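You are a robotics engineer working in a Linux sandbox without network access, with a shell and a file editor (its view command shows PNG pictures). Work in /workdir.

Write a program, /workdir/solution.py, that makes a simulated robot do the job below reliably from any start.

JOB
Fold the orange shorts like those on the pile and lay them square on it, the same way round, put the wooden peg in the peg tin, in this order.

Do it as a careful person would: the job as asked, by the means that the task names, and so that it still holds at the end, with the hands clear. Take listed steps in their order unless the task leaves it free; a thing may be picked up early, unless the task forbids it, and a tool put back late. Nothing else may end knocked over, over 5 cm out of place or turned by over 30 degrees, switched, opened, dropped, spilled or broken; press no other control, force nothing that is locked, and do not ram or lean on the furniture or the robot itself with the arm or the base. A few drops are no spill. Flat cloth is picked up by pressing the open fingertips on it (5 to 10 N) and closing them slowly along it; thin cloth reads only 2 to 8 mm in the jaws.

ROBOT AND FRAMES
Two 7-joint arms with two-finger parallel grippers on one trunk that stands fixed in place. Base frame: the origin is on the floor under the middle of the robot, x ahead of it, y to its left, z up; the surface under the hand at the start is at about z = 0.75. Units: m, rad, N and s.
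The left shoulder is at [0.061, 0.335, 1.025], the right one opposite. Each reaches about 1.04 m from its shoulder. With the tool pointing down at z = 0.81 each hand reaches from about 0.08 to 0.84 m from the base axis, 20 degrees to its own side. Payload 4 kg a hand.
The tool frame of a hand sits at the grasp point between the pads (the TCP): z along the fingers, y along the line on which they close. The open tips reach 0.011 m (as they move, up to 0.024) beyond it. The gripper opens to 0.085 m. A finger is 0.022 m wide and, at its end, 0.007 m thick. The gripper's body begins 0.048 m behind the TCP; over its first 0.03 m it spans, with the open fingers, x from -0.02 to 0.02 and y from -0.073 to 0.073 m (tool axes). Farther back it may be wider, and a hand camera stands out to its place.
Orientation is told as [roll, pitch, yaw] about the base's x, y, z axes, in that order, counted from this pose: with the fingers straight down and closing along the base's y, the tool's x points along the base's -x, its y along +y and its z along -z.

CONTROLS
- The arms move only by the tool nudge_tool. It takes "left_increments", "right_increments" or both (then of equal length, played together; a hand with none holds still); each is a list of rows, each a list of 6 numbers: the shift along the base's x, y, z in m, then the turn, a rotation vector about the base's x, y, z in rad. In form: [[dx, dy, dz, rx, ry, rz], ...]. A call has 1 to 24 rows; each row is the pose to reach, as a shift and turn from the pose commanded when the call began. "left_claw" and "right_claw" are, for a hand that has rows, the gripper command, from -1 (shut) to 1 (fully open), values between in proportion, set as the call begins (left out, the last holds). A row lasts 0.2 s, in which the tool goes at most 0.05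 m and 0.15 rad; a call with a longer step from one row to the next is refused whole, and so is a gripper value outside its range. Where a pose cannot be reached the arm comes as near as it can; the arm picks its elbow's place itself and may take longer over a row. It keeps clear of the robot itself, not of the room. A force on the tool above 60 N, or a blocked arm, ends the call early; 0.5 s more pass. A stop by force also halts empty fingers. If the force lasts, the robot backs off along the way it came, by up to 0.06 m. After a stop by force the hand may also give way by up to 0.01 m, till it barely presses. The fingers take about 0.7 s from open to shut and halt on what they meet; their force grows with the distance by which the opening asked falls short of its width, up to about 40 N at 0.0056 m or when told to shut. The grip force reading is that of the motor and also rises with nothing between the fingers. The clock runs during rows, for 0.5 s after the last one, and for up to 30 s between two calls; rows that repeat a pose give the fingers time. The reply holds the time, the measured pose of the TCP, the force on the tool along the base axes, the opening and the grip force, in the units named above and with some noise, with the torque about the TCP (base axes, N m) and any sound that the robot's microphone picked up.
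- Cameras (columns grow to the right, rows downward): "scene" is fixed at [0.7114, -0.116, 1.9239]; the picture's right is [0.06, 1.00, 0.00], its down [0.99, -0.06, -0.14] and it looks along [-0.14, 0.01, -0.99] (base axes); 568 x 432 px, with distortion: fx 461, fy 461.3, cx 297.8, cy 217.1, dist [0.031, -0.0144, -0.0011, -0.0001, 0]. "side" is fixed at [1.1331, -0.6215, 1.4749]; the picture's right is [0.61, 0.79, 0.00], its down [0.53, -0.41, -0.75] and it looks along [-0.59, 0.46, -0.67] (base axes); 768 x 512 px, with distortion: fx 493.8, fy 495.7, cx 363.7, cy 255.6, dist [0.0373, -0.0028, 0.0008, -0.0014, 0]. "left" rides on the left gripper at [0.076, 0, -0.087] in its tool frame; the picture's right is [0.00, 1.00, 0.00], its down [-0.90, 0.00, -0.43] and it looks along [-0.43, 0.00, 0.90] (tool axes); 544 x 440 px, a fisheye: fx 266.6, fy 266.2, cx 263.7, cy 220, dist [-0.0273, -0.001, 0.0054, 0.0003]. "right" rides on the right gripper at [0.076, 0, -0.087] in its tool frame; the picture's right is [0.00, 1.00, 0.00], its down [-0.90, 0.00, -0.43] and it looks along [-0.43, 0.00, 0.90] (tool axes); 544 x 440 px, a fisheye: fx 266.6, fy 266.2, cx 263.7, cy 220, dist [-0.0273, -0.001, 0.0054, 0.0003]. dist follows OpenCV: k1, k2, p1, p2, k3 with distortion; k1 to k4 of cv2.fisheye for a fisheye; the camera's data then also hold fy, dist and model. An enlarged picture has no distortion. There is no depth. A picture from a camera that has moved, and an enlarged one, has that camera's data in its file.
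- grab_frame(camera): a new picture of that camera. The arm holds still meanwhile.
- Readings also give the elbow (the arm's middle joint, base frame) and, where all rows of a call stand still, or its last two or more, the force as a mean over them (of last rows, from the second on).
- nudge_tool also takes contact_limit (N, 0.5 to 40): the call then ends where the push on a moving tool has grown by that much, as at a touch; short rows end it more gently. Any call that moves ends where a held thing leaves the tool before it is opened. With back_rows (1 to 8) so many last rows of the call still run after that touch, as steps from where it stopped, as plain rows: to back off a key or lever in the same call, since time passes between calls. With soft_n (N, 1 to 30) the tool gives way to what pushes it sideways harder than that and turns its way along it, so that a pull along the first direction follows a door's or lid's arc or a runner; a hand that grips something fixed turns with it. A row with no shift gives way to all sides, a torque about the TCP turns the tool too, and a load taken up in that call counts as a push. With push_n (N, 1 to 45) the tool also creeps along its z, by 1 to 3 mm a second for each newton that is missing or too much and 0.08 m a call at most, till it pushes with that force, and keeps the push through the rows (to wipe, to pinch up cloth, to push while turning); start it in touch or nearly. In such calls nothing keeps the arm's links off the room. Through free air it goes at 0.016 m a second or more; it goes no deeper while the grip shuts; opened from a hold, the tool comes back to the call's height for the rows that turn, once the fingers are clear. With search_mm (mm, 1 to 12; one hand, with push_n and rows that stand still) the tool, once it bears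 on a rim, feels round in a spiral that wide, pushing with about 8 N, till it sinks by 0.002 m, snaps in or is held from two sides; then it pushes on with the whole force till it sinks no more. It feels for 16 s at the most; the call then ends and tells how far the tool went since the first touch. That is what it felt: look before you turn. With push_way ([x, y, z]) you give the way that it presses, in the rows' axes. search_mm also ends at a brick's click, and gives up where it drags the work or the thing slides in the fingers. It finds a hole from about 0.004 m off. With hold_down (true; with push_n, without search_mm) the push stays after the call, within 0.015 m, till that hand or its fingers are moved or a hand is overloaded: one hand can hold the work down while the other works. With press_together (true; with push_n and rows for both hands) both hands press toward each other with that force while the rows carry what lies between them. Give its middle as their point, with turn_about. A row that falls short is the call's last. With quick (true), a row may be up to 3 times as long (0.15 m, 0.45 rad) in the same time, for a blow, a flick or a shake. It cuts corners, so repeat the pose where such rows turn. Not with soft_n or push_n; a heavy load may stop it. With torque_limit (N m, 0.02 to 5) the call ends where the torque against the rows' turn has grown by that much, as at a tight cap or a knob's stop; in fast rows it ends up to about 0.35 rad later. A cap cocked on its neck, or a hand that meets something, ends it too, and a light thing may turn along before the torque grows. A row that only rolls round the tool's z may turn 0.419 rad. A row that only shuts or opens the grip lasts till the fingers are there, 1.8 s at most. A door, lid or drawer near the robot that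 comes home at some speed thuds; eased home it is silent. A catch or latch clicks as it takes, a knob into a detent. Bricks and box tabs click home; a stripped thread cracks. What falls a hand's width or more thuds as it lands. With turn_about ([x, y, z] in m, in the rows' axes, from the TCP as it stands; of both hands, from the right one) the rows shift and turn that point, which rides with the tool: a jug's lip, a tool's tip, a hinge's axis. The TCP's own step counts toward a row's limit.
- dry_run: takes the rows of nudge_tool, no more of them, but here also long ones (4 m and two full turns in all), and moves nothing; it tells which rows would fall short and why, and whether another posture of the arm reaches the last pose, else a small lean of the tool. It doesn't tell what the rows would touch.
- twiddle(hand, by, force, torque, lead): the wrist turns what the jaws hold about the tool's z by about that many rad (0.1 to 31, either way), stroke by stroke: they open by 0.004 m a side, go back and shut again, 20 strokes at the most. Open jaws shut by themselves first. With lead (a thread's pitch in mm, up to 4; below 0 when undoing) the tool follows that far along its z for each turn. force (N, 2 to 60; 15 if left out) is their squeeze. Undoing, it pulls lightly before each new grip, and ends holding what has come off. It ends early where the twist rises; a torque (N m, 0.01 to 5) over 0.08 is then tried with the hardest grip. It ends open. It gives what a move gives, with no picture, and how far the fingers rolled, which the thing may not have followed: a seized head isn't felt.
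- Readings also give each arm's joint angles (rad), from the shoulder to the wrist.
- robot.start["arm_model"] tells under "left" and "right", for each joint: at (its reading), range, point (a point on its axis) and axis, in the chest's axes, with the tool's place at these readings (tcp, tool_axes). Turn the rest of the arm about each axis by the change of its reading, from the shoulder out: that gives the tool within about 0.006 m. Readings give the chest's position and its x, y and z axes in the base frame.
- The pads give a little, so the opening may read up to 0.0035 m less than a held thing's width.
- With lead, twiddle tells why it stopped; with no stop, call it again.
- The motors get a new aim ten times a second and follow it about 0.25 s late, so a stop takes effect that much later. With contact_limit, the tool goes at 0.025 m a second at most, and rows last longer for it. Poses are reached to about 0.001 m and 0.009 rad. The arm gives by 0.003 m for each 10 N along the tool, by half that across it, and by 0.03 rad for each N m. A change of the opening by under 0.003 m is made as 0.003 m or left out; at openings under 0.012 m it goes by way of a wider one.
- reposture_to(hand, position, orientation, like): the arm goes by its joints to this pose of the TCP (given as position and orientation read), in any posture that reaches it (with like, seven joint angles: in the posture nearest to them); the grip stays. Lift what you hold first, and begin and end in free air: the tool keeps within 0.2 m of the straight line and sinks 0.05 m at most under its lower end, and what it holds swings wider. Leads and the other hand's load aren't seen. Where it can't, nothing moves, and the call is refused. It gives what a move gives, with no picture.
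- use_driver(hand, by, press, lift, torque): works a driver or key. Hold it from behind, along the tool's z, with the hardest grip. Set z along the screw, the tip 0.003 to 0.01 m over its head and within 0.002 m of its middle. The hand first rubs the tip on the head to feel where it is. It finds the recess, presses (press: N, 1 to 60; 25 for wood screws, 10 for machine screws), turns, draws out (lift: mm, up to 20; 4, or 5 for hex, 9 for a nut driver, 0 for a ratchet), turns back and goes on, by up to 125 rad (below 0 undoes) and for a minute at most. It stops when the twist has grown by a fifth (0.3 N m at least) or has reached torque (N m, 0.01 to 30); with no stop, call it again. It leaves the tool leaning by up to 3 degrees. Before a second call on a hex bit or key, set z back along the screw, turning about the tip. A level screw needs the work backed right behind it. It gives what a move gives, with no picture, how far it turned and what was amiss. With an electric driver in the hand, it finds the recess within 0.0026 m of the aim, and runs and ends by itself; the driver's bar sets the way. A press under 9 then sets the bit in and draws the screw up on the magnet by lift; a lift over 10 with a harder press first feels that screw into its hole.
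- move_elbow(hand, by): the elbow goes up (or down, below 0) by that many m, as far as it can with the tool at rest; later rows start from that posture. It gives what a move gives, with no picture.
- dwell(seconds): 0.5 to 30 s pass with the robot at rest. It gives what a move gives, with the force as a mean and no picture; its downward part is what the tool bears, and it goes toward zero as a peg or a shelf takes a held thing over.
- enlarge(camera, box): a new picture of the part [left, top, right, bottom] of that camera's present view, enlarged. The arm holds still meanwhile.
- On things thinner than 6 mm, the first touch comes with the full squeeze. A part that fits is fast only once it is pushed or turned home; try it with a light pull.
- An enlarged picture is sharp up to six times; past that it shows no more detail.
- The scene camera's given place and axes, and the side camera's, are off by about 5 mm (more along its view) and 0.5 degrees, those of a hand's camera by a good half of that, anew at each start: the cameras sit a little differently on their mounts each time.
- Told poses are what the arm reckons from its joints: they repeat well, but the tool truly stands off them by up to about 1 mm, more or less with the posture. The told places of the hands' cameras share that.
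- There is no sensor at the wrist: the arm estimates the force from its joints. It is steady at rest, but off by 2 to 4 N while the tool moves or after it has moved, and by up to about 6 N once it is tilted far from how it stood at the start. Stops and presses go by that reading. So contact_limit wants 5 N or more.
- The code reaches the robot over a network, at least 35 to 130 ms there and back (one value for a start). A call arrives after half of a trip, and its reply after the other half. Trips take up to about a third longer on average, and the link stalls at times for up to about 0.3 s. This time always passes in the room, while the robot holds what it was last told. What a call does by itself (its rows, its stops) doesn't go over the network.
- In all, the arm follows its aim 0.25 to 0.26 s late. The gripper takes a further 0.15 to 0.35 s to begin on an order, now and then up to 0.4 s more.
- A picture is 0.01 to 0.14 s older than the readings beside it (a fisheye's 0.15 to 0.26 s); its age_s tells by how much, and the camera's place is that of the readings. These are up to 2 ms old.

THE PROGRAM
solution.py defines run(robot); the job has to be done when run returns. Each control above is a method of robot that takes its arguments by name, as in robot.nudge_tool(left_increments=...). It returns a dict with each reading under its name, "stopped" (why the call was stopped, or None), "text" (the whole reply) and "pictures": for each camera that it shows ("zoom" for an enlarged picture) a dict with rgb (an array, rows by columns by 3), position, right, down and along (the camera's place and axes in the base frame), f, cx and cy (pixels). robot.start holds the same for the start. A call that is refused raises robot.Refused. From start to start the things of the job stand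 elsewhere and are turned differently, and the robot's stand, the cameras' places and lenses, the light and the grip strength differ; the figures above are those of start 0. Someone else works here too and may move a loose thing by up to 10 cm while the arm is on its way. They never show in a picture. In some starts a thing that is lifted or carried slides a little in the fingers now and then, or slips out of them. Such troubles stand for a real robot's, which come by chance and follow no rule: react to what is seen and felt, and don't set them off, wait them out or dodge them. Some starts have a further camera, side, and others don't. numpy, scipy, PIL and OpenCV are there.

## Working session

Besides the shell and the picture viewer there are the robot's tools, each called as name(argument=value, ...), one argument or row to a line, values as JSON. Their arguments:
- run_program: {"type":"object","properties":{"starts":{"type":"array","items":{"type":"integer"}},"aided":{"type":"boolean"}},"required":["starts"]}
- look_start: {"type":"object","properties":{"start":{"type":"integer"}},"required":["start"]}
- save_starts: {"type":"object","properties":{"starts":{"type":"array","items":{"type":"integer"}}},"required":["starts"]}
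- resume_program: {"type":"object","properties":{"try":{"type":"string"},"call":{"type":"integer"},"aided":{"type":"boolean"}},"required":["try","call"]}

Start 0 reads:
clock: 0.0
left_position: [0.4363, 0.145, 1.094]
left_orientation: [0.0, 0.0, 0.0]
left_ft_force: [0.0, 0.0, 0.0]
left_ft_torque: [0.0, 0.0, 0.0]
left_gripper_width: 0.0851
left_grip_force: 0.1
left_joint angles: [0.094, 0.295, -0.501, 1.393, 0.141, 1.489, 2.553]
left_elbow: [0.1792, 0.325, 1.428]
right_position: [0.4891, -0.2371, 1.0408]
right_orientation: [0.0, -0.002, 0.0]
right_ft_force: [0.0, 0.0, 0.0]
right_ft_torque: [0.0, 0.0, 0.0]
right_gripper_width: 0.0851
right_grip_force: 0.0
right_joint angles: [-0.469, 0.548, -1.133, 1.461, 0.496, 1.443, 2.473]
right_elbow: [0.247, -0.4351, 1.3869]
chest position: [0.0001, -0.0001, 1.0248]
chest axes: [[1.0, -0.0002, 0.0], [0.0002, 1.0, 0.0], [0.0, 0.0, 1.0]]
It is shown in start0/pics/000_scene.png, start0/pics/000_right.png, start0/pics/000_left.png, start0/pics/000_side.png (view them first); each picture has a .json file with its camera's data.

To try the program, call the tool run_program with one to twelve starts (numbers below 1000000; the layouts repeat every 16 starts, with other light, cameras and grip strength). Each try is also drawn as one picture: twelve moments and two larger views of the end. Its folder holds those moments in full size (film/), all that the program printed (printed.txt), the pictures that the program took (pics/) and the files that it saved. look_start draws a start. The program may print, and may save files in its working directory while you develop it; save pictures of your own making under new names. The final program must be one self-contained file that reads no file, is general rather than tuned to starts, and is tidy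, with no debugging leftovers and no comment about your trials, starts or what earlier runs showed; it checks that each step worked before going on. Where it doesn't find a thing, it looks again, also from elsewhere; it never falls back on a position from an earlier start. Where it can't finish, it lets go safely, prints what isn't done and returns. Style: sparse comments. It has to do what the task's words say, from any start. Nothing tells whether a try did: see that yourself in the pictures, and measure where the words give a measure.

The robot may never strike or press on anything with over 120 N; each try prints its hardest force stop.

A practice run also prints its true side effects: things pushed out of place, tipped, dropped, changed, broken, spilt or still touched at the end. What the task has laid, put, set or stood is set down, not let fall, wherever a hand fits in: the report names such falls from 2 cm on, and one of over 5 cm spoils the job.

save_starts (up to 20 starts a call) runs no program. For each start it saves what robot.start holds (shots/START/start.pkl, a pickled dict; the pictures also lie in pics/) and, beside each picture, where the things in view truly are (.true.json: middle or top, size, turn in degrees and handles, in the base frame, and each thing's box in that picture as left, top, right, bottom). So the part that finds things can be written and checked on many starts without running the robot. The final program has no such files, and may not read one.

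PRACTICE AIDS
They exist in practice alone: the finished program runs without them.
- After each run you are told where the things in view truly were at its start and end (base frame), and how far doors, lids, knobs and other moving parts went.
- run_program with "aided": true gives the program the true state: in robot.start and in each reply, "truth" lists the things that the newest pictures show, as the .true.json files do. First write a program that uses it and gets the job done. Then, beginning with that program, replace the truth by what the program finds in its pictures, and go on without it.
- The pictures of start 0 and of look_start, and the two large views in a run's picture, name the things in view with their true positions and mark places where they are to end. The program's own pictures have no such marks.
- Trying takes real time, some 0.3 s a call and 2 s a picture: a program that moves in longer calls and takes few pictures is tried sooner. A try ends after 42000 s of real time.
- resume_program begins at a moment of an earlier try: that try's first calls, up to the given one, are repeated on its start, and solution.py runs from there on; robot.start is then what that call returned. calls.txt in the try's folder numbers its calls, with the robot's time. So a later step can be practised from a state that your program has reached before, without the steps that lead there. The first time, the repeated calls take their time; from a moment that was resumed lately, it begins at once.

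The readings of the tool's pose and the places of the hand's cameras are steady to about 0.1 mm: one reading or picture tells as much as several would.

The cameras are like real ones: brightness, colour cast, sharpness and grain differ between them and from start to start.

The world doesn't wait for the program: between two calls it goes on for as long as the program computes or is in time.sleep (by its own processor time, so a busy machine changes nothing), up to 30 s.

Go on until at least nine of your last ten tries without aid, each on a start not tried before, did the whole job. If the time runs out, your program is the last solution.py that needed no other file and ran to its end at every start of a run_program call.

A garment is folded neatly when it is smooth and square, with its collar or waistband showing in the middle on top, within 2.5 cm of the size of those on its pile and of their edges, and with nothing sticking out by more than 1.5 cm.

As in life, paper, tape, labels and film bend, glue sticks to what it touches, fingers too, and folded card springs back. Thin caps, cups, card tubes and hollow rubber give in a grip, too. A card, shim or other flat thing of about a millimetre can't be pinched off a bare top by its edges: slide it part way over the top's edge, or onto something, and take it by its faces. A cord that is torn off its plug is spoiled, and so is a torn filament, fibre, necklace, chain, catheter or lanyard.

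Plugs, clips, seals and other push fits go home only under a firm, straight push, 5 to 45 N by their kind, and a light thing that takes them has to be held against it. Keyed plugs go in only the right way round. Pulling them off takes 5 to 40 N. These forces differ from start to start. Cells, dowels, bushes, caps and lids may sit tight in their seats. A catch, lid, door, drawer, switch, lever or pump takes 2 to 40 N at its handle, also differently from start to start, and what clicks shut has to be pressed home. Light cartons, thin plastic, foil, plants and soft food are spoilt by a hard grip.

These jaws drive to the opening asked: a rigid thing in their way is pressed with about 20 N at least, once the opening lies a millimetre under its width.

```bash
cd /workdir; ls -laR . | head -50; cat start0/pics/*.json; nproc; python3 -V
```

```text
.:
total 16
drwxr-xr-x  4 agent agent 4096 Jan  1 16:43 .
drwxr-xr-x 22 root  root  4096 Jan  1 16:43 ..
drwxr-xr-x  2 agent agent 4096 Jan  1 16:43 pics
drwxr-xr-x  3 agent agent 4096 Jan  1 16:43 start0

./pics:
total 8
drwxr-xr-x 2 agent agent 4096 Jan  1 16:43 .
drwxr-xr-x 4 agent agent 4096 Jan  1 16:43 ..

./start0:
total 12
drwxr-xr-x 3 agent agent 4096 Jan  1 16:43 .
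drwxr-xr-x 4 agent agent 4096 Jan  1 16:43 ..
drwxr-xr-x 2 agent agent 4096 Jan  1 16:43 pics

./start0/pics:
total 1624
drwxr-xr-x 2 agent agent   4096 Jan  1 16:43 .
drwxr-xr-x 3 agent agent   4096 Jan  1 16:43 ..
-rw-r--r-- 1 agent agent    272 Jan  1  1970 000_left.json
-rw-r--r-- 1 agent agent 339734 Jan  1  1970 000_left.png
-rw-r--r-- 1 agent agent    272 Jan  1  1970 000_right.json
-rw-r--r-- 1 agent agent 354293 Jan  1  1970 000_right.png
-rw-r--r-- 1 agent agent    274 Jan  1  1970 000_scene.json
-rw-r--r-- 1 agent agent 348607 Jan  1  1970 000_scene.png
-rw-r--r-- 1 agent agent    277 Jan  1  1970 000_side.json
-rw-r--r-- 1 agent agent 587650 Jan  1  1970 000_side.png
{"position": [0.3608, 0.145, 1.1799], "right": [0.0008, 1.0, -0.0004], "down": [0.9018, -0.0006, 0.4322], "along": [0.4322, -0.0008, -0.9018], "f": 266.6, "cx": 263.7, "cy": 220.0, "fy": 266.2, "dist": [-0.0273, -0.001, 0.0054, 0.0003], "model": "fisheye", "age_s": 0.239}{"position": [0.4129, -0.2367, 1.1268], "right": [0.0009, 1.0, -0.0005], "down": [0.9015, -0.0007, 0.4328], "along": [0.4328, -0.0008, -0.9015], "f": 266.6, "cx": 263.7, "cy": 220.0, "fy": 266.2, "dist": [-0.0273, -0.001, 0.0054, 0.0003], "model": "fisheye", "age_s": 0.2}{"position": [0.7114, -0.116, 1.9239], "right": [0.0582, 0.9983, 0.0], "down": [0.9889, -0.0577, -0.1372], "along": [-0.137, 0.008, -0.9905], "f": 461.0, "cx": 297.8, "cy": 217.1, "fy": 461.3, "dist": [0.031, -0.0144, -0.0011, -0.0001, 0], "model": "radial", "age_s": 0.022}{"position": [1.1331, -0.6215, 1.4749], "right": [0.6142, 0.7891, 0.0], "down": [0.5262, -0.4095, -0.7453], "along": [-0.5881, 0.4578, -0.6668], "f": 493.8, "cx": 363.7, "cy": 255.6, "fy": 495.7, "dist": [0.0373, -0.0028, 0.0008, -0.0014, 0], "model": "radial", "age_s": 0.044}2
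Python 3.13.15
```

View /workdir/start0/pics/000_scene.png

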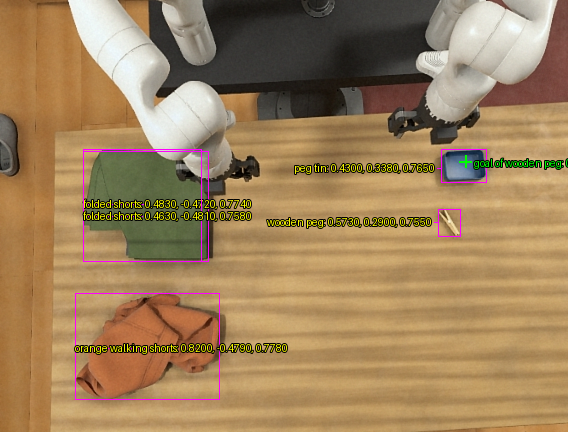

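View /workdir/start0/pics/000_side.png

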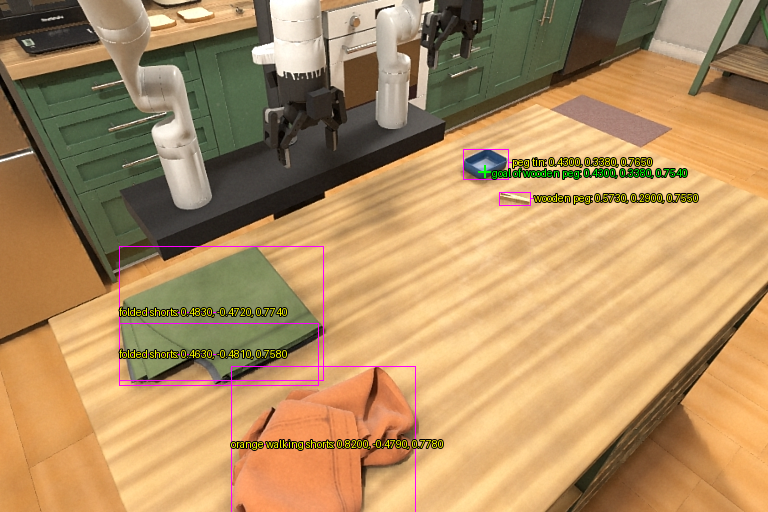

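View /workdir/start0/pics/000_left.png

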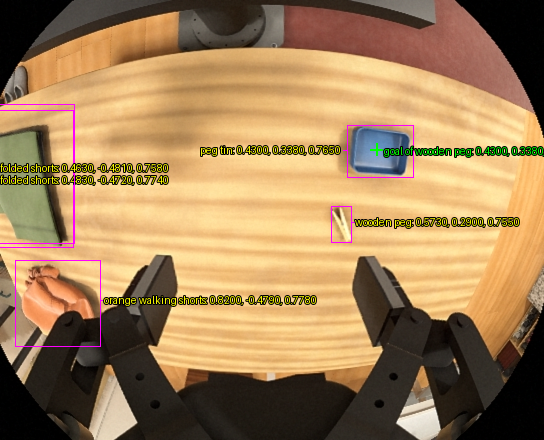

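View /workdir/start0/pics/000_right.png

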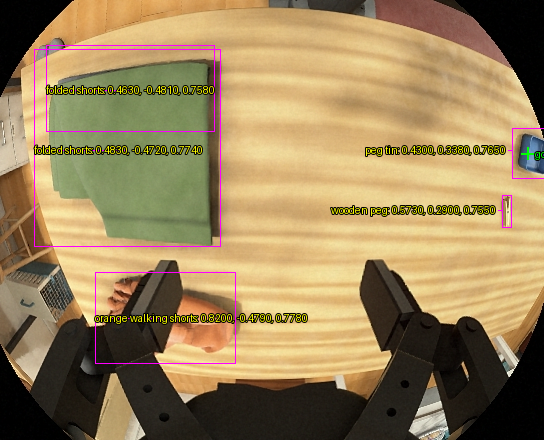

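save_starts(
  starts=[0,1,2,3,4,5,6,7,8,9,10,11,12,13,14,15],
)

```text
shots/0: start.pkl, pics/000_scene.true.json, pics/000_right.true.json, pics/000_left.true.json, pics/000_side.true.json
shots/1: start.pkl, pics/000_scene.true.json, pics/000_right.true.json, pics/000_left.true.json, pics/000_side.true.json
shots/2: start.pkl, pics/000_scene.true.json, pics/000_right.true.json, pics/000_left.true.json, pics/000_side.true.json
shots/3: start.pkl, pics/000_scene.true.json, pics/000_right.true.json, pics/000_left.true.json, pics/000_side.true.json
shots/4: start.pkl, pics/000_scene.true.json, pics/000_right.true.json, pics/000_left.true.json, pics/000_side.true.json
shots/5: start.pkl, pics/000_scene.true.json, pics/000_right.true.json, pics/000_left.true.json, pics/000_side.true.json
shots/6: start.pkl, pics/000_scene.true.json, pics/000_right.true.json, pics/000_left.true.json, pics/000_side.true.json
shots/7: start.pkl, pics/000_scene.true.json, pics/000_right.true.json, pics/000_left.true.json, pics/000_side.true.json
shots/8: start.pkl, pics/000_scene.true.json, pics/000_right.true.json, pics/000_left.true.json, pics/000_side.true.json
shots/9: start.pkl, pics/000_scene.true.json, pics/000_right.true.json, pics/000_left.true.json, pics/000_side.true.json
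shots/10: start.pkl, pics/000_scene.true.json, pics/000_right.true.json, pics/000_left.true.json, pics/000_side.true.json
shots/11: start.pkl, pics/000_scene.true.json, pics/000_right.true.json, pics/000_left.true.json, pics/000_side.true.json
shots/12: start.pkl, pics/000_scene.true.json, pics/000_right.true.json, pics/000_left.true.json, pics/000_side.true.json
shots/13: start.pkl, pics/000_scene.true.json, pics/000_right.true.json, pics/000_left.true.json, pics/000_side.true.json
shots/14: start.pkl, pics/000_scene.true.json, pics/000_right.true.json, pics/000_left.true.json, pics/000_side.true.json
shots/15: start.pkl, pics/000_scene.true.json, pics/000_right.true.json, pics/000_left.true.json, pics/000_side.true.json
```

```bash
cd /workdir; ls shots/0 shots/0/pics; cat shots/0/pics/000_scene.true.json; python3 -c "
import pickle
s=pickle.load(open('shots/0/start.pkl','rb'))
for k,v in s.items():
    if k!='pictures': print(k,':',v)
for k,v in s['pictures'].items(): print(k,{a:(b if a!='rgb' else b.shape) for a,b in v.items()})
"
python3 -c "
from PIL import Image
import pickle
ims=[Image.fromarray(pickle.load(open(f'shots/{i}/start.pkl','rb'))['pictures']['scene']['rgb']) for i in range(16)]
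print([i.size for i in ims])
for k in range(2):
  W=Image.new('RGB',(600*3,450*3))
  for j,im in enumerate(ims[k*8:k*8+8]): W.paste(im,((j%3)*600,(j//3)*450))
  W.save(f'/tmp/m{k}.png')
"; pip list 2>/dev/null; free -g; which gcc g++ cc clang
```

```text
shots/0:
pics
start.pkl

shots/0/pics:
000_left.json
000_left.png
000_left.true.json
000_right.json
000_right.png
000_right.true.json
000_scene.json
000_scene.png
000_scene.true.json
000_side.json
000_side.png
000_side.true.json
{"time_s": 0.0, "things": [{"name": "orange walking shorts", "centre": [0.82, -0.479, 0.778], "corners": [[0.929, -0.594, 0.782], [0.872, -0.32, 0.774], [0.768, -0.307, 0.792], [0.778, -0.581, 0.767]], "top_z": 0.838, "own_corners": [[0.859, -0.497, 0.751], [0.842, -0.406, 0.751], [0.854, -0.391, 0.794], [0.89, -0.514, 0.76]], "lies_open": 0.22, "neck": [0.82, -0.395, 0.801], "box": [75, 293, 219, 399]}, {"name": "wooden peg", "centre": [0.573, 0.29, 0.755], "size": [0.072, 0.018, 0.01], "yaw": 28.0, "tilt": 0, "foot_top_z": [0.75, 0.76], "box": [438, 209, 460, 236]}, {"name": "peg tin", "top": [0.43, 0.338, 0.754], "size": [0.094, 0.069], "yaw": 90.0}, {"name": "folded shorts", "centre": [0.483, -0.472, 0.774], "size": [0.317, 0.278, 0.016], "yaw": -93.0, "tilt": 0, "foot_top_z": [0.766, 0.782], "box": [83, 151, 208, 261]}, {"name": "folded shorts", "centre": [0.463, -0.481, 0.758], "size": [0.317, 0.278, 0.016], "yaw": -95.0, "tilt": 0, "foot_top_z": [0.747, 0.768], "box": [83, 149, 201, 261]}, {"name": "peg tin", "centre": [0.43, 0.338, 0.765], "size": [0.1, 0.075, 0.03], "yaw": 90.0, "tilt": 0, "foot_top_z": [0.75, 0.78], "box": [441, 149, 486, 182]}]}stopped : None
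text : clock: 0.0
left_position: [0.4363, 0.145, 1.094]
left_orientation: [0.0, 0.0, 0.0]
left_ft_force: [0.0, 0.0, 0.0]
left_ft_torque: [0.0, 0.0, 0.0]
left_gripper_width: 0.0851
left_grip_force: 0.1
left_joint angles: [0.094, 0.295, -0.501, 1.393, 0.141, 1.489, 2.553]
left_elbow: [0.1792, 0.325, 1.428]
right_position: [0.4891, -0.2371, 1.0408]
right_orientation: [0.0, -0.002, 0.0]
right_ft_force: [0.0, 0.0, 0.0]
right_ft_torque: [0.0, 0.0, 0.0]
right_gripper_width: 0.0851
right_grip_force: 0.0
right_joint angles: [-0.469, 0.548, -1.133, 1.461, 0.496, 1.443, 2.473]
right_elbow: [0.247, -0.4351, 1.3869]
chest position: [0.0001, -0.0001, 1.0248]
chest axes: [[1.0, -0.0002, 0.0], [0.0002, 1.0, 0.0], [0.0, 0.0, 1.0]]
clock : 0.0
left_position : [0.4363, 0.145, 1.094]
left_orientation : [0.0, 0.0, 0.0]
left_ft_force : [0.0, 0.0, 0.0]
left_ft_torque : [0.0, 0.0, 0.0]
left_gripper_width : 0.0851
left_grip_force : 0.1
left_joint angles : [0.094, 0.295, -0.501, 1.393, 0.141, 1.489, 2.553]
left_elbow : [0.1792, 0.325, 1.428]
right_position : [0.4891, -0.2371, 1.0408]
right_orientation : [0.0, -0.002, 0.0]
right_ft_force : [0.0, 0.0, 0.0]
right_ft_torque : [0.0, 0.0, 0.0]
right_gripper_width : 0.0851
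right_grip_force : 0.0
right_joint angles : [-0.469, 0.548, -1.133, 1.461, 0.496, 1.443, 2.473]
right_elbow : [0.247, -0.4351, 1.3869]
chest position : [0.0001, -0.0001, 1.0248]
chest axes : [[1.0, -0.0002, 0.0], [0.0002, 1.0, 0.0], [0.0, 0.0, 1.0]]
arm_model : {'left': {'at': [0.09512, 0.29461, -0.50091, 1.3933, 0.14085, 1.48842, 2.55272], 'range': [[-3.05433, 3.05433], [-2.19911, 2.19911], [-3.05433, 3.05433], [0.03491, 2.53073], [-3.05433, 3.05433], [-2.04204, 2.04204], [-3.05433, 3.05433]], 'point': [[0.06, 0.33, -0.1284], [0.0605, 0.3354, 0.0], [0.1219, 0.3359, 0.2013], [0.1793, 0.3248, 0.4035], [0.3485, 0.2041, 0.3874], [0.4362, 0.1452, 0.3787], [0.4362, 0.1451, 0.2113]], 'axis': [[0.0, 0.0, -1.0], [0.095, 0.9955, 0.0], [0.289, -0.0276, 0.9569], [0.5408, 0.8295, -0.1395], [0.8285, -0.5539, -0.0818], [0.5558, 0.8313, 0.0004], [0.0007, 0.0001, -1.0]], 'slides': [False, False, False, False, False, False, False], 'tcp': [0.4363, 0.1451, 0.0692], 'tool_axes': [[-1.0, 0.0005, -0.0007], [0.0005, 1.0, 0.0001], [0.0007, 0.0001, -1.0]]}, 'right': {'at': [-0.46914, 0.54803, -1.13237, 1.46032, 0.49655, 1.44339, 2.47366], 'range': [[-3.05433, 3.05433], [-2.19911, 2.19911], [-3.05433, 3.05433], [0.03491, 2.53073], [-3.05433, 3.05433], [-2.04204, 2.04204], [-3.05433, 3.05433]], 'point': [[0.06, -0.33, -0.1284], [0.0576, -0.3348, 0.0], [0.1525, -0.39, 0.1796], [0.2471, -0.435, 0.3621], [0.4063, -0.3024, 0.3389], [0.4888, -0.2372, 0.3256], [0.4889, -0.2371, 0.1581]], 'axis': [[0.0, 0.0, 1.0], [0.4521, 0.892, 0.0], [-0.4648, 0.2356, -0.8535], [-0.4973, 0.7281, 0.4718], [-0.7793, -0.6139, 0.1258], [-0.6189, 0.7855, -0.0009], [-0.0015, 0.0, 1.0]], 'slides': [False, False, False, False, False, False, False], 'tcp': [0.4891, -0.2371, 0.0161], 'tool_axes': [[-1.0, 0.0006, -0.0015], [0.0006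, 1.0, 0.0], [0.0015, 0.0, -1.0]]}}
scene {'position': array([ 0.7114, -0.116 ,  1.9239]), 'right': array([0.0582, 0.9983, 0.    ]), 'down': array([ 0.9889, -0.0577, -0.1372]), 'along': array([-0.137 ,  0.008 , -0.9905]), 'f': 461.0, 'cx': 297.8, 'cy': 217.1, 'fy': 461.3, 'dist': array([ 0.031 , -0.0144, -0.0011, -0.0001,  0.    ]), 'model': 'radial', 'age_s': 0.022, 'rgb': (432, 568, 3)}
right {'position': array([ 0.4129, -0.2367,  1.1268]), 'right': array([ 9.e-04,  1.e+00, -5.e-04]), 'down': array([ 9.015e-01, -7.000e-04,  4.328e-01]), 'along': array([ 4.328e-01, -8.000e-04, -9.015e-01]), 'f': 266.6, 'cx': 263.7, 'cy': 220.0, 'fy': 266.2, 'dist': array([-0.0273, -0.001 ,  0.0054,  0.0003]), 'model': 'fisheye', 'age_s': 0.2, 'rgb': (440, 544, 3)}
left {'position': array([0.3608, 0.145 , 1.1799]), 'right': array([ 8.e-04,  1.e+00, -4.e-04]), 'down': array([ 9.018e-01, -6.000e-04,  4.322e-01]), 'along': array([ 4.322e-01, -8.000e-04, -9.018e-01]), 'f': 266.6, 'cx': 263.7, 'cy': 220.0, 'fy': 266.2, 'dist': array([-0.0273, -0.001 ,  0.0054,  0.0003]), 'model': 'fisheye', 'age_s': 0.239, 'rgb': (440, 544, 3)}
side {'position': array([ 1.1331, -0.6215,  1.4749]), 'right': array([0.6142, 0.7891, 0.    ]), 'down': array([ 0.5262, -0.4095, -0.7453]), 'along': array([-0.5881,  0.4578, -0.6668]), 'f': 493.8, 'cx': 363.7, 'cy': 255.6, 'fy': 495.7, 'dist': array([ 0.0373, -0.0028,  0.0008, -0.0014,  0.    ]), 'model': 'radial', 'age_s': 0.044, 'rgb': (512, 768, 3)}
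[(568, 432), (568, 432), (568, 432), (568, 432), (568, 432), (568, 432), (568, 432), (568, 432), (568, 432), (568, 432), (568, 432), (568, 432), (568, 432), (568, 432), (568, 432), (568, 432)]
               total        used        free      shared  buff/cache   available
Mem:               3           0           3           0           0           3
Swap:              0           0           0which: no gcc in (/usr/local/sbin:/usr/local/bin:/usr/sbin:/usr/bin:/sbin:/bin)
which: no g++ in (/usr/local/sbin:/usr/local/bin:/usr/sbin:/usr/bin:/sbin:/bin)
which: no cc in (/usr/local/sbin:/usr/local/bin:/usr/sbin:/usr/bin:/sbin:/bin)
which: no clang in (/usr/local/sbin:/usr/local/bin:/usr/sbin:/usr/bin:/sbin:/bin)
```

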